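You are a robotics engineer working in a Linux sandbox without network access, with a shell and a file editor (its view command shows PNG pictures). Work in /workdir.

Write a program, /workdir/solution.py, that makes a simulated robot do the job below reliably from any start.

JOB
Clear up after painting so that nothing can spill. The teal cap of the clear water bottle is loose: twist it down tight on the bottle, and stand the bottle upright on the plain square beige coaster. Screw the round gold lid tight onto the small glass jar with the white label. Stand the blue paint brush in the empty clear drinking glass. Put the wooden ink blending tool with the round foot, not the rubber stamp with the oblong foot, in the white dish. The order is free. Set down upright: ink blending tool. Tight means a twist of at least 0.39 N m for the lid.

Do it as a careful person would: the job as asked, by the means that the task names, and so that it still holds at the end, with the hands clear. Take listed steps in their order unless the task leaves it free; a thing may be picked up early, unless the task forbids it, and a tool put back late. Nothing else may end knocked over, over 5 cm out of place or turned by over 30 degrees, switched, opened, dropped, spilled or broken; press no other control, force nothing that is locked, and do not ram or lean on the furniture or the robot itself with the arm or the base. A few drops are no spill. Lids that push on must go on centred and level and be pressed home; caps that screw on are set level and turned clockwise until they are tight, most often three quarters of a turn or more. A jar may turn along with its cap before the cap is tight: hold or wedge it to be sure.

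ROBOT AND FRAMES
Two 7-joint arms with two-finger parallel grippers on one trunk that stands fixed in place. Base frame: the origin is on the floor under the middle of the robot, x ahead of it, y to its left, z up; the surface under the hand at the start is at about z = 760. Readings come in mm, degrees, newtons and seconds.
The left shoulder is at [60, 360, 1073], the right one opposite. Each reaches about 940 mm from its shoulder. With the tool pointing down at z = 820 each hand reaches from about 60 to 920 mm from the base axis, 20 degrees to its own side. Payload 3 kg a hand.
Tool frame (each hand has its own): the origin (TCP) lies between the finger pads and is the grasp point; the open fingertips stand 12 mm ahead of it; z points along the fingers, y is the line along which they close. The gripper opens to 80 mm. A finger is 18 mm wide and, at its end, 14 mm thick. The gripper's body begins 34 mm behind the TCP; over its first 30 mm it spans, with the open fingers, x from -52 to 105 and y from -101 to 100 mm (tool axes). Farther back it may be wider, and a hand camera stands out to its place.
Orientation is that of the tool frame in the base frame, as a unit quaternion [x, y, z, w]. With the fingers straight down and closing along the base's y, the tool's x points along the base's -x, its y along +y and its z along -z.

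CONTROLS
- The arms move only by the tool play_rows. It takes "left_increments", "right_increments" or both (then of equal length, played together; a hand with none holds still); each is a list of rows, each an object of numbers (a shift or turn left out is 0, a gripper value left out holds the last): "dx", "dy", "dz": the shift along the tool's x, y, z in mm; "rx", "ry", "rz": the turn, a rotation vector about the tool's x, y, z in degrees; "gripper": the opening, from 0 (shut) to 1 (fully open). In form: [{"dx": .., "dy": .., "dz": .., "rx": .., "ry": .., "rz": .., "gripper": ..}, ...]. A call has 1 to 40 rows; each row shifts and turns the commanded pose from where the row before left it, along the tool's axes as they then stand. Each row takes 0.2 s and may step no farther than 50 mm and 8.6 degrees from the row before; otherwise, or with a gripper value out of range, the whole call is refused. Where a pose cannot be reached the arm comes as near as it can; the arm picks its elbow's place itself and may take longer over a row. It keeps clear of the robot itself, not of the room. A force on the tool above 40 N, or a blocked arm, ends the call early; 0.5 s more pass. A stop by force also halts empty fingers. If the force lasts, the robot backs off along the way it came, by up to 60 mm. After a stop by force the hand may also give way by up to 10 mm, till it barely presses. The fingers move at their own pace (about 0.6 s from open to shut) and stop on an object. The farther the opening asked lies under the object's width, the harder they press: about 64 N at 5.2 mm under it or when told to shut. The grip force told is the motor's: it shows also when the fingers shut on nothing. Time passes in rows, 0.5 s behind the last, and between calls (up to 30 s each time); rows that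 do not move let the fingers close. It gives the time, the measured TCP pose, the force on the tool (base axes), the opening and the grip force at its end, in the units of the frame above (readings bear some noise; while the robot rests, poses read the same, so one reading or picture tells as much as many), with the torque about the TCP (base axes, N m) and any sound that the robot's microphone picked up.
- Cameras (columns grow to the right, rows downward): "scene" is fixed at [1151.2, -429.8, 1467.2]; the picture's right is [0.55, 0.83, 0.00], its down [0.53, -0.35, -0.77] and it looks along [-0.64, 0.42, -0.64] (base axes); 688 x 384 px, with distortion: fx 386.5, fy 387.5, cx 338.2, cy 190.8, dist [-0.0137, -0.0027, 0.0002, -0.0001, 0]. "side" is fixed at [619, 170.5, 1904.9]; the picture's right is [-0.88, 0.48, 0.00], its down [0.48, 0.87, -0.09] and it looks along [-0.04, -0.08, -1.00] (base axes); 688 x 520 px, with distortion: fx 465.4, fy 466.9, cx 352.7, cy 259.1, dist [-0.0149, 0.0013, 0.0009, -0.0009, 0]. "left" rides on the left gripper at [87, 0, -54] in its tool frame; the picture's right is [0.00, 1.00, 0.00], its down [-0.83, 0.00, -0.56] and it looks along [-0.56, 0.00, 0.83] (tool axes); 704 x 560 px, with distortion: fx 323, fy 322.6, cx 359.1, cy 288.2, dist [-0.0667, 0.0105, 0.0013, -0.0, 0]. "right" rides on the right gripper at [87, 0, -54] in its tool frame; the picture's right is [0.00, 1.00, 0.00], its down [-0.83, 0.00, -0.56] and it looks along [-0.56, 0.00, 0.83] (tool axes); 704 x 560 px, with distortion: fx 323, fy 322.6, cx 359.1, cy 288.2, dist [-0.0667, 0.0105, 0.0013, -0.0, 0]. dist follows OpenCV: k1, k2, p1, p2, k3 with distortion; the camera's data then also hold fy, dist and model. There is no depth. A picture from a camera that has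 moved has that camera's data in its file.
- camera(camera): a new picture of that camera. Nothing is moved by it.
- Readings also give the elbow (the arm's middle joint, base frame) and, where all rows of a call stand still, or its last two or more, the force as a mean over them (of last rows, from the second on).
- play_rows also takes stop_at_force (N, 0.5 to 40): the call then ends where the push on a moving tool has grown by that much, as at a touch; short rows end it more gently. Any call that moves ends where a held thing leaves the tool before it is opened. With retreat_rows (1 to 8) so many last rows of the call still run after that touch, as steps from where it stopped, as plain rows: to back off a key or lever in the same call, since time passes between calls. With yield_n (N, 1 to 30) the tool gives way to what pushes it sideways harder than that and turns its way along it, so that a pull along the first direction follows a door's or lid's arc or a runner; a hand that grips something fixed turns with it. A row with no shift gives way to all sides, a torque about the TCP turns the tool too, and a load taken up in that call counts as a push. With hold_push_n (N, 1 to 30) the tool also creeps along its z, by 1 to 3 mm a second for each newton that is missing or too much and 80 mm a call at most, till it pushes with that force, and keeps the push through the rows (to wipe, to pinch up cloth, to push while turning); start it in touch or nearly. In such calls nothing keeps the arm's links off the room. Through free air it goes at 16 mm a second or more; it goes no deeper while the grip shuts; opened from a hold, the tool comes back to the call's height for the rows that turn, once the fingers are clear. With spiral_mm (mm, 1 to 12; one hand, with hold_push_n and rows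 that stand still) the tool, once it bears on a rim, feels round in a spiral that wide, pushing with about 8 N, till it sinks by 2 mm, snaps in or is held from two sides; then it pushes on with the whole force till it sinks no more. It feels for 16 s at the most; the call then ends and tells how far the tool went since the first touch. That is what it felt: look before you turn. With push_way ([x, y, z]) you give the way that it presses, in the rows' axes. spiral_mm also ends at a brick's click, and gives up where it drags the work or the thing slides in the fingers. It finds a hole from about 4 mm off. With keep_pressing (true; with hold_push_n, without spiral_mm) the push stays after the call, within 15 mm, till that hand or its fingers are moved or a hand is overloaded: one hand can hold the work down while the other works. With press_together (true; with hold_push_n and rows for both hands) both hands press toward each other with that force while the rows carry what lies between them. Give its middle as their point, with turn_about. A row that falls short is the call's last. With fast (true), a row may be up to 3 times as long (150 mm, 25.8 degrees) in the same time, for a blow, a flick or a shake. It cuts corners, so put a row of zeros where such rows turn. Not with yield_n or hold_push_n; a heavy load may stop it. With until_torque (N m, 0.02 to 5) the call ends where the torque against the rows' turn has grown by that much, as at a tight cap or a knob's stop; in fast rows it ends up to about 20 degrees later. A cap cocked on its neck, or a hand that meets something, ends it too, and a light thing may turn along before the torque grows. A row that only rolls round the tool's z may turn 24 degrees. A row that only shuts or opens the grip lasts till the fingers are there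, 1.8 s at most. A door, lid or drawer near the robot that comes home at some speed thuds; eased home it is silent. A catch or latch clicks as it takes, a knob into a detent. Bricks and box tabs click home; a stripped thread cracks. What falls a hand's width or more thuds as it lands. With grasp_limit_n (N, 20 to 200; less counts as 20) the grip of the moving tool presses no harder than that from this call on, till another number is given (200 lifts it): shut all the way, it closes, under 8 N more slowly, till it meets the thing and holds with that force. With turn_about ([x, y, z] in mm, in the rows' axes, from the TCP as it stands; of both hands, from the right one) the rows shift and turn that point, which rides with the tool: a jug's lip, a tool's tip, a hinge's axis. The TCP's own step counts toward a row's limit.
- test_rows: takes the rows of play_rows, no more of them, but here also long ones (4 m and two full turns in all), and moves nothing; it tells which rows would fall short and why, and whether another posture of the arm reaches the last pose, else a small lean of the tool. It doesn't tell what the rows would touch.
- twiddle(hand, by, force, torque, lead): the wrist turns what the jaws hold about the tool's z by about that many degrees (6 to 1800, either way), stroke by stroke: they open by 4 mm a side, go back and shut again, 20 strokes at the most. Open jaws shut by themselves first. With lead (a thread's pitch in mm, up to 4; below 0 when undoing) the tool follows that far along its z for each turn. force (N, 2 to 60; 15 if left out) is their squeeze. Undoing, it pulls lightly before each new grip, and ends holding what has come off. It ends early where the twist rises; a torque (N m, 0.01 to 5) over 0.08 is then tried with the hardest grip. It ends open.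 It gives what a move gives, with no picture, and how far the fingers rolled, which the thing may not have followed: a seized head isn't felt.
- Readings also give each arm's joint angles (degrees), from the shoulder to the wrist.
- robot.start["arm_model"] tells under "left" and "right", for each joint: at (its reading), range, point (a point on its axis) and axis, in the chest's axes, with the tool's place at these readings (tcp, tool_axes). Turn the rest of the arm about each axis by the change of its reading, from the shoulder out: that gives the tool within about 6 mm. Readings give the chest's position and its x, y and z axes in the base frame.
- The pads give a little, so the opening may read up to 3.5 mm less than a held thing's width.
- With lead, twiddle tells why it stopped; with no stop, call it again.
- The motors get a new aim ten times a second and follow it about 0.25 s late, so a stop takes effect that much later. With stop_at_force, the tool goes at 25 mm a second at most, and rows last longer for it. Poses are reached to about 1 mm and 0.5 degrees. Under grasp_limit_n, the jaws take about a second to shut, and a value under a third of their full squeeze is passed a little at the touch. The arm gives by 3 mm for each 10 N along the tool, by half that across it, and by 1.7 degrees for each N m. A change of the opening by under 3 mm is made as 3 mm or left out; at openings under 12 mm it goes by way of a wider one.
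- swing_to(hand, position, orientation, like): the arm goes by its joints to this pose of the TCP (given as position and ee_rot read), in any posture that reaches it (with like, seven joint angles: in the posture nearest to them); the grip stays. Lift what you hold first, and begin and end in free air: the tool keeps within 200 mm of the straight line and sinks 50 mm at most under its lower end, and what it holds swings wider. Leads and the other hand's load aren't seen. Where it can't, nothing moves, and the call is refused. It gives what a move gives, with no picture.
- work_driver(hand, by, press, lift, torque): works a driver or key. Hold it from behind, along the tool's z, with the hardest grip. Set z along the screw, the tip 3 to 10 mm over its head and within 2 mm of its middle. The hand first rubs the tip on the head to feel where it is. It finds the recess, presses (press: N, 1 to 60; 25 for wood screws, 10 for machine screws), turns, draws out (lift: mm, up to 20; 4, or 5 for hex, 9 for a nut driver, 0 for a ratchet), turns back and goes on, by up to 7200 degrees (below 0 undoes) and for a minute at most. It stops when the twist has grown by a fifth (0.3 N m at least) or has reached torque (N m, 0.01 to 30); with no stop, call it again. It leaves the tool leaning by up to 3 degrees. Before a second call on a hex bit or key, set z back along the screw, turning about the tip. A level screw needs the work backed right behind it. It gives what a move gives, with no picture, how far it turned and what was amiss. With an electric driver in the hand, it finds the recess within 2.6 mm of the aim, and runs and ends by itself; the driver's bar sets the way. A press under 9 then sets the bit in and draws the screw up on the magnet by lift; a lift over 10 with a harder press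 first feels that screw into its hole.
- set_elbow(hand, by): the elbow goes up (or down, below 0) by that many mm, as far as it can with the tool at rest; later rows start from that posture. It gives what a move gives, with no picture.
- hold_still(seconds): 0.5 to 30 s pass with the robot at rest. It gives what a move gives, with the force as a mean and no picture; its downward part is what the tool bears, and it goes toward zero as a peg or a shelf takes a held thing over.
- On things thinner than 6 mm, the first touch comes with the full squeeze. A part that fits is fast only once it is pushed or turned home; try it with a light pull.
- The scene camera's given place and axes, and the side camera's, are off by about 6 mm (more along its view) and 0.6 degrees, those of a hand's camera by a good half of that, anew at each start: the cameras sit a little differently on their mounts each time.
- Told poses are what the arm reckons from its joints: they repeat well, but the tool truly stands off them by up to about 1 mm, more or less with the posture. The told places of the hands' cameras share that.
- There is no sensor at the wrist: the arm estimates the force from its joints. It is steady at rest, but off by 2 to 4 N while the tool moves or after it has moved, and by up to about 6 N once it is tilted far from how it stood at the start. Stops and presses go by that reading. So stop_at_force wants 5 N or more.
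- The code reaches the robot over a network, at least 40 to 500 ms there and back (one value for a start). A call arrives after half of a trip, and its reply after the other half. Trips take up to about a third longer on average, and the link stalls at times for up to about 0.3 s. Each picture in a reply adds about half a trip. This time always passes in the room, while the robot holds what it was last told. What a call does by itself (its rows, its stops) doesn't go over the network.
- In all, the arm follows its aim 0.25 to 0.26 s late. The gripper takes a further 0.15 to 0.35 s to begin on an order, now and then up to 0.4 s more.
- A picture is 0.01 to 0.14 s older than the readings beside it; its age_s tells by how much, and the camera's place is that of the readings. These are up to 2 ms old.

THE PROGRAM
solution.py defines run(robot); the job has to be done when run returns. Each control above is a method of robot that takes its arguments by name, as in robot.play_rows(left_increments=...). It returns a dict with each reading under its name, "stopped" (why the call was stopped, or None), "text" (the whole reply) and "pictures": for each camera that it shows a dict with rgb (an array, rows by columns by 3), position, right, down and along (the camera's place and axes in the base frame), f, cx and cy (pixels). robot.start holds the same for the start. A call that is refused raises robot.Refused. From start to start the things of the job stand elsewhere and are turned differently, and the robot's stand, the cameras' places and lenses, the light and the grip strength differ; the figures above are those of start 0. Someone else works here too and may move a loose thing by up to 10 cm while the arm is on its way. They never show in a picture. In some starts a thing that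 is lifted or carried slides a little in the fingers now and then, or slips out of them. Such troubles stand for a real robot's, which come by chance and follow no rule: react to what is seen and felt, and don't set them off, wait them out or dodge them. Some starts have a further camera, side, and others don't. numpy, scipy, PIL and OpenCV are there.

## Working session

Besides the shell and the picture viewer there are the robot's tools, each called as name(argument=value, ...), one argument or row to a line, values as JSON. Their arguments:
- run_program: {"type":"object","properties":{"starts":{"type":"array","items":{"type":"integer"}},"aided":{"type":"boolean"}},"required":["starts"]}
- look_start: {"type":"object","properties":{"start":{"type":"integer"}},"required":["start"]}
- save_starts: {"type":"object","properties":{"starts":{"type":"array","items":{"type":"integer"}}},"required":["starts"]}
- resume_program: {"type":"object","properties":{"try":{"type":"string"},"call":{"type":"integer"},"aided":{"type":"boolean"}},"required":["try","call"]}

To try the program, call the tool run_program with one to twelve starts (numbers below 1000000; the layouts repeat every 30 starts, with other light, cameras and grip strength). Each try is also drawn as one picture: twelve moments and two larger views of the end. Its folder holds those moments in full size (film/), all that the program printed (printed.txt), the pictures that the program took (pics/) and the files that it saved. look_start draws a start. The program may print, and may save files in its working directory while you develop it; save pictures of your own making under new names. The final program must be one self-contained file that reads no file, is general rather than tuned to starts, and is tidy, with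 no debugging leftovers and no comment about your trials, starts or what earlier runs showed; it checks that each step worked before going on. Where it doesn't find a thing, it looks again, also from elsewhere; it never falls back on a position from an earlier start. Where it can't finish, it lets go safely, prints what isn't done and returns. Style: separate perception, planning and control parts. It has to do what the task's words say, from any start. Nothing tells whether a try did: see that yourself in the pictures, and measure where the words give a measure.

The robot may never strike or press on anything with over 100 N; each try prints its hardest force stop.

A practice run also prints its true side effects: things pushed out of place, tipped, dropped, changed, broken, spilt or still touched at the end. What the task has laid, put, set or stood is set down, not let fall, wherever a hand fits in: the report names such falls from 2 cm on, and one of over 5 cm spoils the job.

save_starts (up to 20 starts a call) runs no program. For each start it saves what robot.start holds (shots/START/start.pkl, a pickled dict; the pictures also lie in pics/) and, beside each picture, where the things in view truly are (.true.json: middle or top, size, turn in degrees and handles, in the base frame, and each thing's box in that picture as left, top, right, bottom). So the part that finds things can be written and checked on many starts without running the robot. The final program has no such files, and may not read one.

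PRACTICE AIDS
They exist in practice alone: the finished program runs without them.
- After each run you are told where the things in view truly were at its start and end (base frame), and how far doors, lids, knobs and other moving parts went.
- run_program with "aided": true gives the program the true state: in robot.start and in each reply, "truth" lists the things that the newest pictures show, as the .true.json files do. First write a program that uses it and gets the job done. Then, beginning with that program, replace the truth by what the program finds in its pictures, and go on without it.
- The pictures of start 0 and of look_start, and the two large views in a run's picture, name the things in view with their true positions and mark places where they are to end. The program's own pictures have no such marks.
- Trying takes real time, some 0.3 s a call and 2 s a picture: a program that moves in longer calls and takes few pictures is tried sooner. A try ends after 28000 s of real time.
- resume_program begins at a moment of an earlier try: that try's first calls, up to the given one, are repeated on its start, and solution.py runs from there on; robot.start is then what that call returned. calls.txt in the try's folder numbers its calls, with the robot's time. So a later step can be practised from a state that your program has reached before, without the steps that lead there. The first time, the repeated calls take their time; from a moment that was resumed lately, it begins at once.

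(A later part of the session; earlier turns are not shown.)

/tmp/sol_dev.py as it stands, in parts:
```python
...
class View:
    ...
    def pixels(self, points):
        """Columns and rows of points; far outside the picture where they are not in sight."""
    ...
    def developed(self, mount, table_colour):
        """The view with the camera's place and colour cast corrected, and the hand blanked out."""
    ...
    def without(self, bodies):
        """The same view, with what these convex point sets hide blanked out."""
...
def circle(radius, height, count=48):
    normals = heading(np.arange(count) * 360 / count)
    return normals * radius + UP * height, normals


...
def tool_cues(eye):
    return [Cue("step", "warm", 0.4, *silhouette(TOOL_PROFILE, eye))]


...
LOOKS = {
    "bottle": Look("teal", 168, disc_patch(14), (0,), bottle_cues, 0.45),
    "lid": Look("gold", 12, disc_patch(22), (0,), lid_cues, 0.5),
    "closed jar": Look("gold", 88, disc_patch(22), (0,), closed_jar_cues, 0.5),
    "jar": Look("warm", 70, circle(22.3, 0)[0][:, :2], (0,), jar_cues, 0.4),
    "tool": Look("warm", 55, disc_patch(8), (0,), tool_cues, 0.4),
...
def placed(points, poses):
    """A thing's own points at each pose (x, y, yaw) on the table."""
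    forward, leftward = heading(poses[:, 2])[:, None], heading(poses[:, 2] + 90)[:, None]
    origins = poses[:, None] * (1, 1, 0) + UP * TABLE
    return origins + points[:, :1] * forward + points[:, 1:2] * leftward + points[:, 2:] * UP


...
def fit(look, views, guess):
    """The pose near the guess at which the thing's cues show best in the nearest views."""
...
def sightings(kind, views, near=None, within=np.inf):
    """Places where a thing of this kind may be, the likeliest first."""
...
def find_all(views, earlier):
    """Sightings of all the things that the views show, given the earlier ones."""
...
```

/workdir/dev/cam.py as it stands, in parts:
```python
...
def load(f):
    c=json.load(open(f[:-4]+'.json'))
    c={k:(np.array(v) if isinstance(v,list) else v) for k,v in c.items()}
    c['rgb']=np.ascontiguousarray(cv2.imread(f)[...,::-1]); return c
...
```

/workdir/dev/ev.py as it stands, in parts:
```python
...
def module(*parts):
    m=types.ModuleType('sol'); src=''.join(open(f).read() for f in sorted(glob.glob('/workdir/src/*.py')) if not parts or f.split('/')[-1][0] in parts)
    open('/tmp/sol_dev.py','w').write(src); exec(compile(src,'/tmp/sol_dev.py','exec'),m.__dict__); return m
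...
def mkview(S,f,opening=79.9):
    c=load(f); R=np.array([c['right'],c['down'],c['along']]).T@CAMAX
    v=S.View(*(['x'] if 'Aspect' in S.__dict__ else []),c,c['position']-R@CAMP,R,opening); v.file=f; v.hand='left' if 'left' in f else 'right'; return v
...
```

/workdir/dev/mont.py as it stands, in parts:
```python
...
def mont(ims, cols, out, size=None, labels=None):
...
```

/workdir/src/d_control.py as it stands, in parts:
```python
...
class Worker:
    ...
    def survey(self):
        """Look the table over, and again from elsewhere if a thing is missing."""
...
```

run_program(
  starts=[210,211,212,213,214,215,216,217,218,219],
)

```text
start 210: the program ran to its end; ended at 525 s after 224 calls; force stops 0; side effects: none; picture: runs/031_start210/film.png
truly, at the start (base frame, mm): water bottle middle [543.0, 130.0, 844.0], turned -130.0 degrees; chipboard blank middle [557.0, 229.0, 762.0], turned -167.0 degrees; clip jar middle [673.0, -335.0, 804.0], turned -154.0 degrees; paint brush middle [755.0, -207.0, 764.0], turned 87.0 degrees; water jar top [694.0, 133.0, 769.0], turned 64.0 degrees; ink blending tool middle [744.0, 13.0, 795.0], turned -13.0 degrees; sponge dish middle [619.0, 448.0, 776.0], turned -143.0 degrees; lid middle [543.0, 130.0, 926.0], turned -130.0 degrees; lid middle [620.0, -220.0, 767.0], turned -90.0 degrees; brush water glass middle [694.0, 133.0, 810.0], turned 64.0 degrees; chipboard divider middle [915.0, -244.0, 761.0], turned -90.0 degrees
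truly, at the end (base frame, mm): water bottle middle [558.0, 230.0, 848.0], turned -136.0 degrees; chipboard blank middle [557.0, 229.0, 762.0], turned -167.0 degrees; clip jar middle [675.0, -330.0, 804.0], turned -166.0 degrees; paint brush middle [713.0, 149.0, 857.0], turned -132.0 degrees; water jar top [694.0, 133.0, 769.0], turned 64.0 degrees; ink blending tool middle [617.0, 449.0, 799.0], turned -12.0 degrees; sponge dish middle [619.0, 448.0, 776.0], turned -143.0 degrees; lid middle [558.0, 230.0, 927.0], turned -46.0 degrees; brush water glass middle [694.0, 133.0, 810.0], turned 64.0 degrees; sponge middle [795.0, 395.0, 776.0]; lid middle [675.0, -330.0, 844.0], turned 85.0 degrees; rubber stamp middle [840.0, 10.0, 792.0], turned -90.0 degrees; label print button middle [912.0, 490.0, 822.0], slid to -0.0 (shut 0.0, open 2.0); ink pad lid middle [840.0, 110.0, 776.0], turned -90.0 degrees; ink pad middle [840.0, 110.0, 768.0], turned -90.0 degrees
truly, parts that move: label print button slides from 0 (shut) to 2 (open) mm: -0 at the start, -0 to -0 on the way, -0 at the end; stapler arm turns from 0 (shut) to 9 (open) degrees: -0 at the start, -0 to -0 on the way, -0 at the end
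The cap of the bottle took a twist of 1.59 N m.
The cap of the closed jar took a twist of 1.38 N m.
The job is done.

start 211: the program ran to its end; ended at 503 s after 229 calls; force stops 0; side effects: none; picture: runs/031_start211/film.png
truly, at the start (base frame, mm): water bottle middle [481.0, 31.0, 844.0], turned -88.0 degrees; chipboard blank middle [522.0, 123.0, 762.0], turned -84.0 degrees; clip jar middle [483.0, -287.0, 804.0], turned 141.0 degrees; paint brush middle [650.0, -334.0, 764.0], turned -87.0 degrees; water jar top [639.0, 127.0, 769.0], turned 122.0 degrees; ink blending tool middle [599.0, -123.0, 795.0], turned 47.0 degrees; sponge dish middle [514.0, 264.0, 776.0], turned -94.0 degrees; lid middle [481.0, 31.0, 926.0], turned -88.0 degrees; brush water glass middle [639.0, 127.0, 810.0], turned 122.0 degrees; lid middle [570.0, -220.0, 767.0], turned -90.0 degrees; ink pad lid middle [790.0, 110.0, 776.0], turned -90.0 degrees; ink pad lid middle [790.0, 220.0, 776.0], turned -90.0 degrees; ink pad middle [790.0, 110.0, 768.0], turned -90.0 degrees; ink pad middle [790.0, 220.0, 768.0], turned -90.0 degrees; rubber stamp middle [790.0, 10.0, 792.0], turned -90.0 degrees
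truly, at the end (base frame, mm): water bottle middle [522.0, 122.0, 848.0], turned -96.0 degrees; chipboard blank middle [522.0, 123.0, 762.0], turned -84.0 degrees; clip jar middle [484.0, -285.0, 804.0], turned 135.0 degrees; paint brush middle [632.0, 151.0, 857.0], turned -71.0 degrees; water jar top [639.0, 127.0, 769.0], turned 122.0 degrees; ink blending tool middle [513.0, 264.0, 799.0], turned 46.0 degrees; sponge dish middle [514.0, 264.0, 776.0], turned -94.0 degrees; lid middle [522.0, 122.0, 927.0], turned -6.0 degrees; brush water glass middle [639.0, 127.0, 810.0], turned 122.0 degrees; sponge middle [745.0, 395.0, 776.0]; label print button middle [862.0, 490.0, 822.0], slid to -0.0 (shut 0.0, open 2.0); rubber stamp middle [790.0, 10.0, 792.0], turned -90.0 degrees; lid middle [484.0, -285.0, 844.0], turned 95.0 degrees; ink pad lid middle [790.0, 110.0, 776.0], turned -90.0 degrees; ink pad middle [790.0, 110.0, 768.0], turned -90.0 degrees; label printer middle [868.0, 490.0, 790.0], turned -90.0 degrees
truly, parts that move: label print button slides from 0 (shut) to 2 (open) mm: -0 at the start, -0 to -0 on the way, -0 at the end; top desk drawer slides from 0 (shut) to 400 (open) mm: 0 at the start, 0 to 0 on the way, 0 at the end
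The cap of the bottle took a twist of 1.22 N m.
The cap of the closed jar took a twist of 1.57 N m.
The job is done.

start 212: the program ran to its end; ended at 952 s after 422 calls; force stops 0; side effects: dauber on the floor; dauber was dropped, not set down; picture: runs/031_start212/film.png
truly, at the start (base frame, mm): water bottle middle [676.0, -165.0, 844.0], turned 106.0 degrees; chipboard blank middle [494.0, 129.0, 762.0], turned 119.0 degrees; clip jar middle [547.0, -2.0, 804.0], turned -123.0 degrees; paint brush middle [651.0, -356.0, 764.0], turned -47.0 degrees; water jar top [602.0, 123.0, 769.0], turned -74.0 degrees; ink blending tool middle [513.0, -213.0, 795.0], turned 2.0 degrees; sponge dish middle [552.0, 339.0, 776.0], turned 65.0 degrees; lid middle [676.0, -165.0, 926.0], turned 106.0 degrees; lid middle [570.0, -220.0, 767.0], turned -90.0 degrees; brush water glass middle [602.0, 123.0, 810.0], turned -74.0 degrees; ink pad lid middle [790.0, 110.0, 776.0], turned -90.0 degrees; ink pad middle [790.0, 110.0, 768.0], turned -90.0 degrees; ink pad lid middle [790.0, 220.0, 776.0], turned -90.0 degrees; washi tape roll middle [800.0, -470.0, 767.0], turned -90.0 degrees; rubber stamp middle [790.0, 10.0, 792.0], turned -90.0 degrees
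truly, at the end (base frame, mm): water bottle middle [496.0, 129.0, 848.0], turned 103.0 degrees; chipboard blank middle [494.0, 129.0, 762.0], turned 119.0 degrees; clip jar middle [548.0, -1.0, 804.0], turned -136.0 degrees; paint brush middle [598.0, 147.0, 856.0], turned -78.0 degrees; water jar top [602.0, 123.0, 769.0], turned -74.0 degrees; ink blending tool middle [254.0, -202.0, 35.0], turned 11.0 degrees; sponge dish middle [552.0, 339.0, 776.0], turned 65.0 degrees; lid middle [548.0, -1.0, 844.0], turned 127.0 degrees; label print button middle [862.0, 490.0, 822.0], slid to -0.0 (shut 0.0, open 2.0); rubber stamp middle [790.0, 10.0, 792.0], turned -90.0 degrees; lid middle [496.0, 129.0, 927.0], turned -167.0 degrees; sponge middle [745.0, 395.0, 776.0]; brush water glass middle [602.0, 123.0, 810.0], turned -74.0 degrees; label printer middle [868.0, 490.0, 790.0], turned -90.0 degrees; spray bottle trigger middle [1025.0, 526.0, 985.0], turned to -0.0 degrees (shut 0.0, open 20.0); ink pad lid middle [790.0, 110.0, 776.0], turned -90.0 degrees
truly, parts that move: label print button slides from 0 (shut) to 2 (open) mm: -0 at the start, -0 to -0 on the way, -0 at the end; spray bottle trigger turns from 0 (shut) to 20 (open) degrees: -0 at the start, -0 to -0 on the way, -0 at the end; stapler arm turns from 0 (shut) to 9 (open) degrees: -0 at the start, -0 to -0 on the way, -0 at the end
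Looking again, because the tool is no longer seen where it was.
Looking again, because the tool is no longer seen where it was.
Looking again, because the fingers shut to 0 mm instead of 21.
The cap of the bottle took a twist of 0.85 N m.
The cap of the closed jar took a twist of 1.28 N m.
Looking again, because the tool is not found.
Looking again, because the tool is not found.
Looking again, because the tool is not found.
Not done: the ink blending tool does not stand in the dish.

start 213: the program ran to its end; ended at 531 s after 206 calls; force stops 0; side effects: none; picture: runs/031_start213/film.png
truly, at the start (base frame, mm): water bottle middle [641.0, -21.0, 844.0], turned -68.0 degrees; chipboard blank middle [451.0, 62.0, 762.0], turned 26.0 degrees; clip jar middle [612.0, -242.0, 804.0], turned -101.0 degrees; paint brush middle [728.0, -113.0, 764.0], turned 176.0 degrees; water jar top [597.0, 91.0, 769.0], turned 36.0 degrees; ink blending tool middle [565.0, -153.0, 795.0], turned -84.0 degrees; sponge dish middle [543.0, 246.0, 776.0], turned -39.0 degrees; lid middle [641.0, -21.0, 926.0], turned -68.0 degrees; brush water glass middle [597.0, 91.0, 810.0], turned 36.0 degrees; lid middle [520.0, -270.0, 767.0], turned -90.0 degrees; ink pad lid middle [740.0, 170.0, 776.0], turned -90.0 degrees; ink pad middle [740.0, 170.0, 768.0], turned -90.0 degrees; sponge middle [695.0, 345.0, 776.0]; ink pad lid middle [740.0, 60.0, 776.0], turned -90.0 degrees; ink pad middle [740.0, 60.0, 768.0], turned -90.0 degrees; chipboard divider middle [815.0, -294.0, 761.0], turned -90.0 degrees
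truly, at the end (base frame, mm): water bottle middle [452.0, 63.0, 848.0], turned -74.0 degrees; chipboard blank middle [451.0, 62.0, 762.0], turned 26.0 degrees; clip jar middle [614.0, -240.0, 804.0], turned -109.0 degrees; paint brush middle [606.0, 67.0, 857.0], turned 118.0 degrees; water jar top [597.0, 91.0, 769.0], turned 36.0 degrees; ink blending tool middle [541.0, 246.0, 799.0], turned -84.0 degrees; sponge dish middle [543.0, 246.0, 776.0], turned -39.0 degrees; lid middle [452.0, 63.0, 927.0], turned 16.0 degrees; lid middle [614.0, -240.0, 844.0], turned 103.0 degrees; brush water glass middle [597.0, 91.0, 810.0], turned 36.0 degrees; label print button middle [812.0, 440.0, 822.0], slid to -0.0 (shut 0.0, open 2.0); rubber stamp middle [740.0, -40.0, 792.0], turned -90.0 degrees; spray bottle trigger middle [975.0, 476.0, 985.0], turned to -0.0 degrees (shut 0.0, open 20.0); sponge middle [695.0, 345.0, 776.0]; ink pad lid middle [740.0, 60.0, 776.0], turned -90.0 degrees; ink pad middle [740.0, 60.0, 768.0], turned -90.0 degrees
truly, parts that move: label print button slides from 0 (shut) to 2 (open) mm: -0 at the start, -0 to -0 on the way, -0 at the end; spray bottle trigger turns from 0 (shut) to 20 (open) degrees: -0 at the start, -0 to -0 on the way, -0 at the end
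The cap of the bottle took a twist of 1.26 N m.
The cap of the closed jar took a twist of 1.45 N m.
The job is done.

start 214: the program ran to its end; ended at 490 s after 220 calls; force stops 0; side effects: none; picture: runs/031_start214/film.png
truly, at the start (base frame, mm): water bottle middle [654.0, -42.0, 844.0], turned -141.0 degrees; chipboard blank middle [502.0, 154.0, 762.0], turned 122.0 degrees; clip jar middle [667.0, 93.0, 804.0], turned 146.0 degrees; paint brush middle [681.0, -399.0, 764.0], turned -106.0 degrees; water jar top [669.0, 234.0, 769.0], turned -144.0 degrees; ink blending tool middle [571.0, -63.0, 795.0], turned 145.0 degrees; sponge dish middle [516.0, 395.0, 776.0], turned 58.0 degrees; lid middle [654.0, -42.0, 926.0], turned -141.0 degrees; lid middle [570.0, -220.0, 767.0], turned -90.0 degrees; brush water glass middle [669.0, 234.0, 810.0], turned -144.0 degrees; stapler arm middle [1091.0, -120.0, 1053.0], turned to -0.0 degrees (shut 0.0, open 9.0); tape dispenser middle [1090.0, -250.0, 1048.0], turned -10.0 degrees; rubber stamp middle [790.0, 10.0, 792.0], turned -90.0 degrees
truly, at the end (base frame, mm): water bottle middle [503.0, 153.0, 848.0], turned -149.0 degrees; chipboard blank middle [502.0, 154.0, 762.0], turned 122.0 degrees; clip jar middle [670.0, 93.0, 804.0], turned 139.0 degrees; paint brush middle [666.0, 258.0, 857.0], turned -83.0 degrees; water jar top [669.0, 234.0, 769.0], turned -144.0 degrees; ink blending tool middle [515.0, 396.0, 799.0], turned 145.0 degrees; sponge dish middle [516.0, 395.0, 776.0], turned 58.0 degrees; lid middle [503.0, 153.0, 927.0], turned -59.0 degrees; lid middle [670.0, 93.0, 844.0], turned 114.0 degrees; sponge middle [745.0, 395.0, 776.0]; rubber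 stamp middle [790.0, 10.0, 792.0], turned -90.0 degrees; label print button middle [862.0, 490.0, 822.0], slid to -0.0 (shut 0.0, open 2.0); brush water glass middle [669.0, 234.0, 810.0], turned -144.0 degrees; ink pad lid middle [790.0, 110.0, 776.0], turned -90.0 degrees; ink pad middle [790.0, 110.0, 768.0], turned -90.0 degrees; label printer middle [868.0, 490.0, 790.0], turned -90.0 degrees
truly, parts that move: stapler arm turns from 0 (shut) to 9 (open) degrees: -0 at the start, -0 to -0 on the way, -0 at the end; label print button slides from 0 (shut) to 2 (open) mm: -0 at the start, -0 to -0 on the way, -0 at the end; hutch drawer slides from 0 (shut) to 164 (open) mm: 0 at the start, 0 to 0 on the way, 0 at the end
The cap of the bottle took a twist of 1.21 N m.
The cap of the closed jar took a twist of 1.21 N m.
The job is done.

start 215: the program ran to its end; ended at 618 s after 226 calls; force stops 0; side effects: none; picture: runs/031_start215/film.png
truly, at the start (base frame, mm): water bottle middle [684.0, -122.0, 844.0], turned 49.0 degrees; chipboard blank middle [564.0, 305.0, 762.0], turned -163.0 degrees; clip jar middle [642.0, -23.0, 804.0], turned -151.0 degrees; paint brush middle [648.0, -360.0, 764.0], turned -31.0 degrees; water jar top [607.0, 85.0, 769.0], turned 80.0 degrees; ink blending tool middle [592.0, -253.0, 795.0], turned 70.0 degrees; sponge dish middle [438.0, 396.0, 776.0], turned -85.0 degrees; lid middle [684.0, -122.0, 926.0], turned 49.0 degrees; lid middle [520.0, -220.0, 767.0], turned -90.0 degrees; brush water glass middle [607.0, 85.0, 810.0], turned 80.0 degrees; ink pad lid middle [740.0, 220.0, 776.0], turned -90.0 degrees; ink pad middle [740.0, 220.0, 768.0], turned -90.0 degrees; ink pad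 lid middle [740.0, 110.0, 776.0], turned -90.0 degrees; sponge middle [695.0, 395.0, 776.0]; ink pad middle [740.0, 110.0, 768.0], turned -90.0 degrees
truly, at the end (base frame, mm): water bottle middle [564.0, 304.0, 848.0], turned 14.0 degrees; chipboard blank middle [564.0, 305.0, 762.0], turned -163.0 degrees; clip jar middle [646.0, -22.0, 804.0], turned -157.0 degrees; paint brush middle [616.0, 108.0, 857.0], turned -109.0 degrees; water jar top [607.0, 85.0, 769.0], turned 80.0 degrees; ink blending tool middle [438.0, 395.0, 799.0], turned 68.0 degrees; sponge dish middle [438.0, 396.0, 776.0], turned -85.0 degrees; lid middle [564.0, 304.0, 927.0], turned 104.0 degrees; lid middle [646.0, -22.0, 844.0], turned 110.0 degrees; brush water glass middle [607.0, 85.0, 810.0], turned 80.0 degrees; label print button middle [812.0, 490.0, 822.0], slid to -0.0 (shut 0.0, open 2.0); sponge middle [695.0, 395.0, 776.0]; rubber stamp middle [740.0, 10.0, 792.0], turned -90.0 degrees; spray bottle trigger middle [975.0, 526.0, 985.0], turned to -0.0 degrees (shut 0.0, open 20.0); ink pad lid middle [740.0, 110.0, 776.0], turned -90.0 degrees; label printer middle [818.0, 490.0, 790.0], turned -90.0 degrees
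truly, parts that move: label print button slides from 0 (shut) to 2 (open) mm: -0 at the start, -0 to -0 on the way, -0 at the end; spray bottle trigger turns from 0 (shut) to 20 (open) degrees: -0 at the start, -0 to -0 on the way, -0 at the end; top desk drawer slides from 0 (shut) to 400 (open) mm: 0 at the start, 0 to 0 on the way, 0 at the end; stapler arm turns from 0 (shut) to 9 (open) degrees: -0 at the start, -0 to -0 on the way, -0 at the end; hutch drawer slides from 0 (shut) to 164 (open) mm: 0 at the start, 0 to 0 on the way, 0 at the end
The cap of the bottle took a twist of 1.27 N m.
The cap of the closed jar took a twist of 0.84 N m.
The job is done.

start 216: the program ran to its end; ended at 617 s after 226 calls; force stops 0; side effects: none; picture: runs/031_start216/film.png
truly, at the start (base frame, mm): water bottle middle [654.0, -9.0, 844.0], turned 11.0 degrees; chipboard blank middle [629.0, 172.0, 762.0], turned -176.0 degrees; clip jar middle [611.0, -266.0, 804.0], turned 68.0 degrees; paint brush middle [692.0, -259.0, 764.0], turned 78.0 degrees; water jar top [685.0, 288.0, 769.0], turned -94.0 degrees; ink blending tool middle [506.0, -89.0, 795.0], turned -17.0 degrees; sponge dish middle [543.0, 502.0, 776.0], turned 115.0 degrees; lid middle [654.0, -9.0, 926.0], turned 10.0 degrees; lid middle [570.0, -170.0, 767.0], turned -90.0 degrees; brush water glass middle [685.0, 288.0, 810.0], turned -94.0 degrees; ink pad lid middle [790.0, 270.0, 776.0], turned -90.0 degrees; ink pad lid middle [790.0, 160.0, 776.0], turned -90.0 degrees; ink pad middle [790.0, 270.0, 768.0], turned -90.0 degrees; ink pad middle [790.0, 160.0, 768.0], turned -90.0 degrees; sponge middle [745.0, 445.0, 776.0]; rubber stamp middle [790.0,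 60.0, 792.0], turned -90.0 degrees
truly, at the end (base frame, mm): water bottle middle [629.0, 172.0, 848.0], turned 4.0 degrees; chipboard blank middle [629.0, 172.0, 762.0], turned -176.0 degrees; clip jar middle [610.0, -265.0, 804.0], turned 64.0 degrees; paint brush middle [681.0, 264.0, 857.0], turned 86.0 degrees; water jar top [685.0, 288.0, 769.0], turned -94.0 degrees; ink blending tool middle [541.0, 501.0, 799.0], turned -17.0 degrees; sponge dish middle [543.0, 502.0, 776.0], turned 115.0 degrees; lid middle [629.0, 172.0, 927.0], turned 94.0 degrees; lid middle [610.0, -265.0, 844.0], turned 118.0 degrees; sponge middle [745.0, 445.0, 776.0]; brush water glass middle [685.0, 288.0, 810.0], turned -94.0 degrees; label print button middle [862.0, 540.0, 822.0], slid to -0.0 (shut 0.0, open 2.0); rubber stamp middle [790.0, 60.0, 792.0], turned -90.0 degrees; ink pad lid middle [790.0, 270.0, 776.0], turned -90.0 degrees; label printer middle [868.0, 540.0, 790.0], turned -90.0 degrees; ink pad lid middle [790.0, 160.0, 776.0], turned -90.0 degrees
truly, parts that move: label print button slides from 0 (shut) to 2 (open) mm: -0 at the start, -0 to -0 on the way, -0 at the end; stapler arm turns from 0 (shut) to 9 (open) degrees: -0 at the start, -0 to -0 on the way, -0 at the end
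The cap of the bottle took a twist of 1.25 N m.
The cap of the closed jar took a twist of 1.40 N m.
The job is done.

start 217: the program ran to its end; ended at 479 s after 203 calls; force stops 0; side effects: none; picture: runs/031_start217/film.png
truly, at the start (base frame, mm): water bottle middle [530.0, 82.0, 844.0], turned -173.0 degrees; chipboard blank middle [483.0, 318.0, 762.0], turned -57.0 degrees; clip jar middle [583.0, -26.0, 804.0], turned -151.0 degrees; paint brush middle [555.0, -300.0, 764.0], turned -55.0 degrees; water jar top [653.0, 225.0, 769.0], turned -102.0 degrees; ink blending tool middle [423.0, 13.0, 795.0], turned -12.0 degrees; sponge dish middle [506.0, 489.0, 776.0], turned -40.0 degrees; lid middle [530.0, 82.0, 926.0], turned -173.0 degrees; lid middle [520.0, -170.0, 767.0], turned -90.0 degrees; brush water glass middle [653.0, 225.0, 810.0], turned -102.0 degrees
truly, at the end (base frame, mm): water bottle middle [485.0, 322.0, 848.0], turned -178.0 degrees; chipboard blank middle [483.0, 318.0, 762.0], turned -57.0 degrees; clip jar middle [581.0, -23.0, 804.0], turned -153.0 degrees; paint brush middle [651.0, 200.0, 857.0], turned 89.0 degrees; water jar top [653.0, 225.0, 769.0], turned -102.0 degrees; ink blending tool middle [504.0, 490.0, 799.0], turned -13.0 degrees; sponge dish middle [506.0, 489.0, 776.0], turned -40.0 degrees; lid middle [485.0, 322.0, 927.0], turned -88.0 degrees; lid middle [581.0, -23.0, 844.0], turned 89.0 degrees; sponge middle [695.0, 445.0, 776.0]; label print button middle [812.0, 540.0, 822.0], slid to -0.0 (shut 0.0, open 2.0); rubber stamp middle [740.0, 60.0, 792.0], turned -90.0 degrees; spray bottle trigger middle [975.0, 577.0, 985.0], turned to -0.0 degrees (shut 0.0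, open 20.0); brush water glass middle [653.0, 225.0, 810.0], turned -102.0 degrees; label printer middle [818.0, 540.0, 790.0], turned -90.0 degrees; chipboard divider middle [815.0, -84.0, 761.0], turned -88.0 degrees
truly, parts that move: label print button slides from 0 (shut) to 2 (open) mm: -0 at the start, -0 to -0 on the way, -0 at the end; spray bottle trigger turns from 0 (shut) to 20 (open) degrees: -0 at the start, -0 to -0 on the way, -0 at the end; top desk drawer slides from 0 (shut) to 400 (open) mm: 0 at the start, 0 to 0 on the way, 0 at the end
The cap of the bottle took a twist of 1.33 N m.
The cap of the closed jar took a twist of 1.28 N m.
The job is done.

start 218: the program ran to its end; ended at 474 s after 216 calls; force stops 0; side effects: none; picture: runs/031_start218/film.png
truly, at the start (base frame, mm): water bottle middle [676.0, -107.0, 844.0], turned 22.0 degrees; chipboard blank middle [537.0, 150.0, 762.0], turned 178.0 degrees; clip jar middle [575.0, 13.0, 804.0], turned 29.0 degrees; paint brush middle [621.0, -404.0, 764.0], turned -96.0 degrees; water jar top [647.0, 288.0, 769.0], turned -171.0 degrees; ink blending tool middle [437.0, -175.0, 795.0], turned 170.0 degrees; sponge dish middle [489.0, 294.0, 776.0], turned 174.0 degrees; lid middle [676.0, -107.0, 926.0], turned 22.0 degrees; brush water glass middle [647.0, 288.0, 810.0], turned -171.0 degrees; lid middle [520.0, -220.0, 767.0], turned -90.0 degrees; ink pad lid middle [740.0, 220.0, 776.0], turned -90.0 degrees; chipboard divider middle [815.0, -244.0, 761.0], turned -90.0 degrees; chipboard divider middle [815.0, -354.0, 761.0], turned -92.0 degrees; washi tape roll middle [750.0, -470.0, 767.0], turned -90.0 degrees; ink pad middle [740.0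, 220.0, 768.0], turned -90.0 degrees; sponge middle [695.0, 395.0, 776.0]
truly, at the end (base frame, mm): water bottle middle [538.0, 152.0, 848.0], turned 14.0 degrees; chipboard blank middle [537.0, 150.0, 762.0], turned 177.0 degrees; clip jar middle [573.0, 15.0, 804.0], turned 27.0 degrees; paint brush middle [649.0, 313.0, 857.0], turned -90.0 degrees; water jar top [647.0, 288.0, 769.0], turned -171.0 degrees; ink blending tool middle [489.0, 294.0, 799.0], turned 170.0 degrees; sponge dish middle [489.0, 294.0, 776.0], turned 174.0 degrees; lid middle [538.0, 152.0, 927.0], turned 104.0 degrees; lid middle [573.0, 15.0, 844.0], turned 118.0 degrees; label print button middle [812.0, 490.0, 822.0], slid to -0.0 (shut 0.0, open 2.0); sponge middle [695.0, 395.0, 776.0]; rubber stamp middle [740.0, 10.0, 792.0], turned -90.0 degrees; brush water glass middle [647.0, 288.0, 810.0], turned -171.0 degrees; spray bottle trigger middle [975.0, 527.0, 985.0], turned to -0.0 degrees (shut 0.0, open 20.0); ink pad lid middle [740.0, 110.0, 776.0], turned -90.0 degrees; label printer middle [818.0, 490.0, 790.0], turned -90.0 degrees
truly, parts that move: label print button slides from 0 (shut) to 2 (open) mm: -0 at the start, -0 to -0 on the way, -0 at the end; spray bottle trigger turns from 0 (shut) to 20 (open) degrees: -0 at the start, -0 to -0 on the way, -0 at the end; stapler arm turns from 0 (shut) to 9 (open) degrees: -0 at the start, -0 to -0 on the way, -0 at the end; hutch drawer slides from 0 (shut) to 164 (open) mm: 0 at the start, 0 to 0 on the way, 0 at the end
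The cap of the bottle took a twist of 1.22 N m.
The cap of the closed jar took a twist of 1.47 N m.
The job is done.

start 219: the program ran to its end; ended at 538 s after 244 calls; force stops 0; side effects: none; picture: runs/031_start219/film.png
truly, at the start (base frame, mm): water bottle middle [710.0, -126.0, 844.0], turned -51.0 degrees; chipboard blank middle [501.0, -9.0, 762.0], turned 177.0 degrees; clip jar middle [734.0, -275.0, 804.0], turned -6.0 degrees; paint brush middle [581.0, -419.0, 764.0], turned 25.0 degrees; water jar top [632.0, 78.0, 769.0], turned 38.0 degrees; ink blending tool middle [522.0, 81.0, 795.0], turned 113.0 degrees; sponge dish middle [605.0, 248.0, 776.0], turned 117.0 degrees; lid middle [570.0, -270.0, 767.0], turned -90.0 degrees; lid middle [710.0, -126.0, 926.0], turned -51.0 degrees; brush water glass middle [632.0, 78.0, 810.0], turned 38.0 degrees
truly, at the end (base frame, mm): water bottle middle [501.0, -11.0, 848.0], turned -57.0 degrees; chipboard blank middle [501.0, -10.0, 762.0], turned 177.0 degrees; clip jar middle [735.0, -276.0, 804.0], turned -20.0 degrees; paint brush middle [643.0, 56.0, 856.0], turned 117.0 degrees; water jar top [632.0, 78.0, 769.0], turned 38.0 degrees; ink blending tool middle [605.0, 249.0, 799.0], turned 113.0 degrees; sponge dish middle [605.0, 248.0, 776.0], turned 117.0 degrees; lid middle [501.0, -11.0, 927.0], turned 33.0 degrees; brush water glass middle [632.0, 78.0, 810.0], turned 38.0 degrees; lid middle [735.0, -276.0, 844.0], turned 78.0 degrees; rubber stamp middle [790.0, -40.0, 792.0], turned -90.0 degrees; label print button middle [862.0, 440.0, 822.0], slid to -0.0 (shut 0.0, open 2.0); sponge middle [745.0, 345.0, 776.0]; ink pad lid middle [790.0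, 60.0, 776.0], turned -90.0 degrees; ink pad middle [790.0, 60.0, 768.0], turned -90.0 degrees; spray bottle trigger middle [1025.0, 476.0, 985.0], turned to -0.0 degrees (shut 0.0, open 20.0)
truly, parts that move: label print button slides from 0 (shut) to 2 (open) mm: -0 at the start, -0 to -0 on the way, -0 at the end; spray bottle trigger turns from 0 (shut) to 20 (open) degrees: -0 at the start, -0 to -0 on the way, -0 at the end; stapler arm turns from 0 (shut) to 9 (open) degrees: -0 at the start, -0 to -0 on the way, -0 at the end
The cap of the bottle took a twist of 1.21 N m.
The cap of the closed jar took a twist of 1.00 N m.
The job is done.
```

```bash
cd /workdir; ls runs/031_start212/pics/*.png | grep -v 000_ | head -24 | xargs -n1 basename | tr '\n' ' '; python3 - <<'E'
import sys; sys.path.insert(0,'dev')
from rl import *
fs=[f for f in sorted(glob.glob('runs/031_start212/pics/*.png')) if '/000_' not in f]
mont([load(fs[i])['rgb'] for i in (3,6,13,20)],2,'/tmp/a.png',(600,477),[3,6,13,20])
E
```

```text
002_left.png 003_right.png 006_left.png 007_right.png 009_left.png 010_right.png 018_left.png 022_left.png 023_right.png 025_left.png 026_right.png 029_left.png 030_right.png 038_left.png 042_left.png 043_right.png 045_left.png 046_right.png 049_left.png 050_right.png 058_left.png 066_left.png 067_right.png 069_left.png 
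```

View /tmp/a.png

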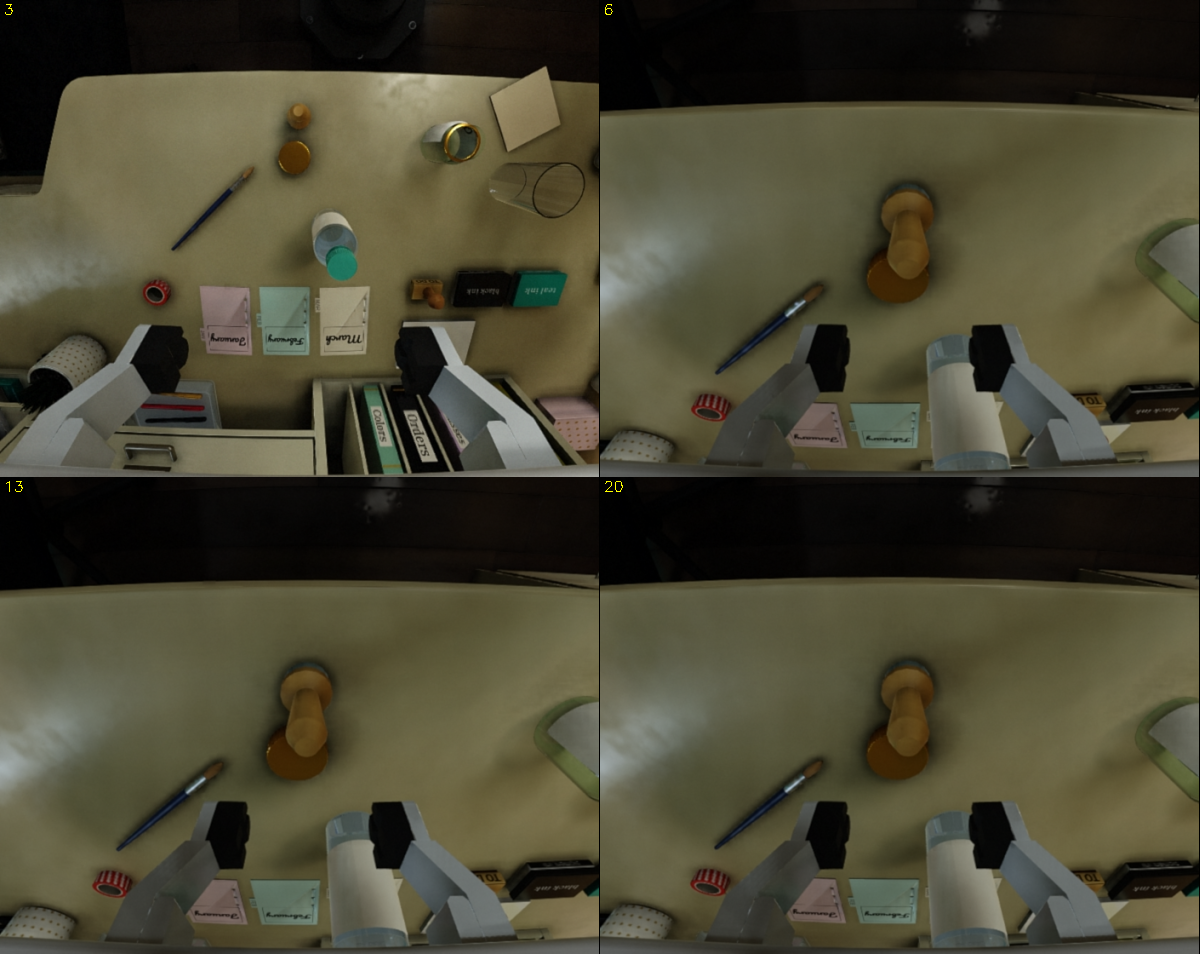

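```bash
cd /workdir && cat > dev/t212.py <<'E'
import sys; sys.path.insert(0,'/workdir/dev')
from rl import *
S=module('a','b')
V,cal=survey(S,'runs/031_start212')
fs=[f for f in sorted(glob.glob('runs/031_start212/pics/*.png')) if '/000_' not in f]
e=S.find_all(V,{}); print({k:np.round(e[k],2).tolist() for k in('tool','lid')})
for i in (6,13,20):
    v=mkview(S,fs[i],46); v=v.developed(*cal[v.hand])
    print([np.round(s,2).tolist() for s in S.sightings('tool',[v],e['tool'],20)[:1]], np.round(S.fit(S.LOOKS['tool'],[v],e['tool'][:3]),2))
    hull=S.placed(np.vstack([S.circle(27,h,16)[0] for h in (0,15)]),np.array([e['lid'][:3]]))
    print('   blanked',[np.round(s,2).tolist() for s in S.sightings('tool',[v.without(hull)],e['tool'],20)[:2]])
import cv2
im=(v.channels['warm']*S.CHANNEL_STEP*255).astype(np.uint8)[180:400,260:460]
rgb=v.picture['rgb'].copy()
for p,c in (((513,-213,0),(0,255,0)),(S.sightings('tool',[v],e['tool'],20)[0][:3],(255,0,0))):
    pts=S.placed(S.tool_cues(v.eye-(p[0],p[1],760))[0].points,np.array([p],float))[0]
    for u,w in zip(*v.pixels(pts)): rgb[int(round(w)),int(round(u))]=c
mont([rgb[180:400,260:460],np.dstack([im]*3)],2,'/tmp/a.png',(400,440),[0,1])
E
python3 dev/t212.py; grep -H "FIND.*err" runs/01[89]*/log.txt runs/02*/log.txt | grep -v 022_start71 | sed 's/runs\///; s/\/log.txt: *FIND//; s/closed jar/closedjar/; s/fallen /fallen/' | awk '{e=sqrt($(NF-1)^2+$NF^2); if(e>3.3 && e<60) printf "%s %s %s e%.1f\n",$2,$1,$6,e}' | sort | tr '\n' ';'
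```

```text
{'tool': [513.04, -213.5, 0.0, 0.85], 'lid': [569.81, -221.28, 0.0, 0.89]}
[[512.26, -214.75, 0.0, 0.41]] [ 5.1226e+02 -2.1475e+02  0.0000e+00  4.1000e-01]
   blanked [[512.17, -214.34, 0.0, 0.92], [512.1, -214.43, 0.0, 0.9]]
[[526.2, -212.43, 0.0, 0.45]] [ 5.0898e+02 -2.1412e+02  0.0000e+00  3.6000e-01]
   blanked [[512.26, -214.59, 0.0, 0.9], [512.01, -214.5, 0.0, 0.85]]
[[525.1, -212.75, 0.0, 0.41]] [ 5.0898e+02 -2.1428e+02  0.0000e+00  3.4000e-01]
   blanked [[512.17, -214.5, 0.0, 0.9], [512.26, -214.59, 0.0, 0.89]]
bottle 018_start63 s0.78 e3.8;bottle 018_start78 s0.66 e4.1;bottle 018_start80 s0.75 e3.6;bottle 018_start83 s0.67 e4.3;bottle 018_start85 s0.74 e3.8;bottle 019_start105 s0.76 e5.2;bottle 019_start66 s0.74 e4.0;bottle 019_start84 s0.73 e3.8;bottle 019_start88 s0.66 e5.5;bottle 021_start100 s0.63 e5.8;bottle 022_start64 s0.77 e4.7;bottle 022_start69 s0.78 e3.6;bottle 029_start1011 s0.77 e5.1;bottle 029_start1053 s0.77 e4.4;bottle 029_start1058 s0.70 e3.6;brush 018_start63 s0.76 e4.8;brush 019_start105 s0.95 e3.5;brush 022_start73 s0.88 e5.2;brush 022_start81 s0.86 e3.5;brush 029_start1011 s0.94 e3.7;brush 029_start1063 s0.89 e4.4;closedjar 019_start61 s0.94 e4.0;closedjar 019_start62 s0.85 e3.8;closedjar 021_start100 s0.70 e6.0;closedjar 022_start64 s0.92 e3.8;coaster 029_start1038 s0.79 e4.7;glass 019_start105 s0.93 e3.6;glass 019_start62 s0.94 e5.2;glass 029_start1038 s0.94 e3.8;jar 018_start78 s0.96 e3.7;
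```

View /tmp/a.png

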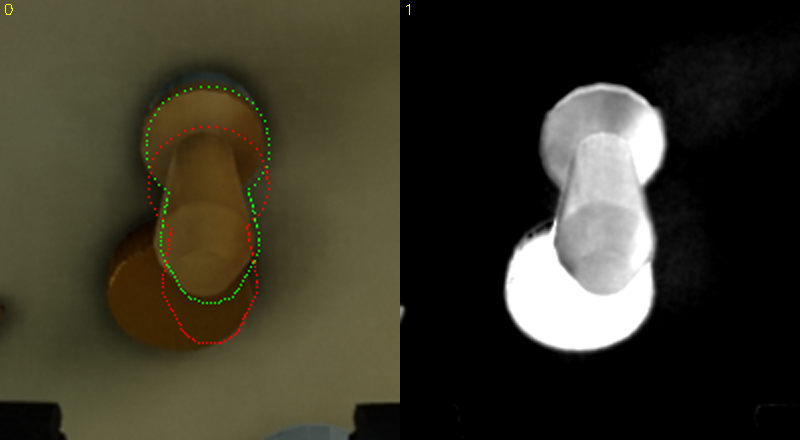

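```bash
cd /workdir; ls; ls dev runs; cat dev/t212.py; wc -l src/*
```

```text
dev
pics
runs
shots
solution.py
src
start0
dev:
base.py
build.sh
cam.py
cj.py
cj2.py
ed.py
ev.py
fa.py
fing.py
jy.py
lc.sh
lg.sh
li.py
li2.py
lt.py
mont.py
ms.py
pm.py
pm2.py
post.py
probe.py
rl.py
sim.py
sl.py
sm.sh
solution_v023.py
solution_v031.py
sv.py
t212.py
tr.py
x_spin.py

runs:
003_start0
004_start0
005_start1
005_start12
005_start13
005_start15
005_start19
005_start2
005_start20
005_start24
005_start3
005_start5
005_start7
005_start9
006_start10
007_start1
008_start1
009_start1
009_start10
010_start1
011_start1
012_start1
013_start31
013_start6
013_start9
014_start32
014_start34
014_start41
014_start42
014_start43
014_start44
014_start51
014_start59
015_start34
015_start38
015_start42
015_start44
015_start46
015_start47
015_start48
015_start52
015_start53
015_start55
015_start56
015_start57
016_start44
017_start44
018_start63
018_start65
018_start67
018_start72
018_start74
018_start75
018_start78
018_start79
018_start80
018_start82
018_start83
018_start85
019_start105
019_start113
019_start60
019_start61
019_start62
019_start66
019_start70
019_start84
019_start88
019_start95
020_start100
020_start135
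020_start64
020_start68
020_start69
020_start71
020_start73
020_start76
020_start81
020_start89
021_start100
022_start135
022_start64
022_start68
022_start69
022_start71
022_start73
022_start76
022_start77
022_start81
022_start89
023_start200
023_start201
023_start202
023_start203
023_start204
023_start205
023_start206
023_start207
023_start208
023_start209
029_start1011
029_start1027
029_start1038
029_start1050
029_start1053
029_start1058
029_start1060
029_start1063
029_start1082
029_start1097
030_start1038
031_start210
031_start211
031_start212
031_start213
031_start214
031_start215
031_start216
031_start217
031_start218
031_start219
import sys; sys.path.insert(0,'/workdir/dev')
from rl import *
S=module('a','b')
V,cal=survey(S,'runs/031_start212')
fs=[f for f in sorted(glob.glob('runs/031_start212/pics/*.png')) if '/000_' not in f]
e=S.find_all(V,{}); print({k:np.round(e[k],2).tolist() for k in('tool','lid')})
for i in (6,13,20):
    v=mkview(S,fs[i],46); v=v.developed(*cal[v.hand])
    print([np.round(s,2).tolist() for s in S.sightings('tool',[v],e['tool'],20)[:1]], np.round(S.fit(S.LOOKS['tool'],[v],e['tool'][:3]),2))
    hull=S.placed(np.vstack([S.circle(27,h,16)[0] for h in (0,15)]),np.array([e['lid'][:3]]))
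    print('   blanked',[np.round(s,2).tolist() for s in S.sightings('tool',[v.without(hull)],e['tool'],20)[:2]])
import cv2
im=(v.channels['warm']*S.CHANNEL_STEP*255).astype(np.uint8)[180:400,260:460]
rgb=v.picture['rgb'].copy()
for p,c in (((513,-213,0),(0,255,0)),(S.sightings('tool',[v],e['tool'],20)[0][:3],(255,0,0))):
    pts=S.placed(S.tool_cues(v.eye-(p[0],p[1],760))[0].points,np.array([p],float))[0]
    for u,w in zip(*v.pixels(pts)): rgb[int(round(w)),int(round(u))]=c
mont([rgb[180:400,260:460],np.dstack([im]*3)],2,'/tmp/a.png',(400,440),[0,1])
   43 src/a_head.py
  513 src/b_perception.py
  538 src/c_planning.py
  600 src/d_control.py
 1694 total
```

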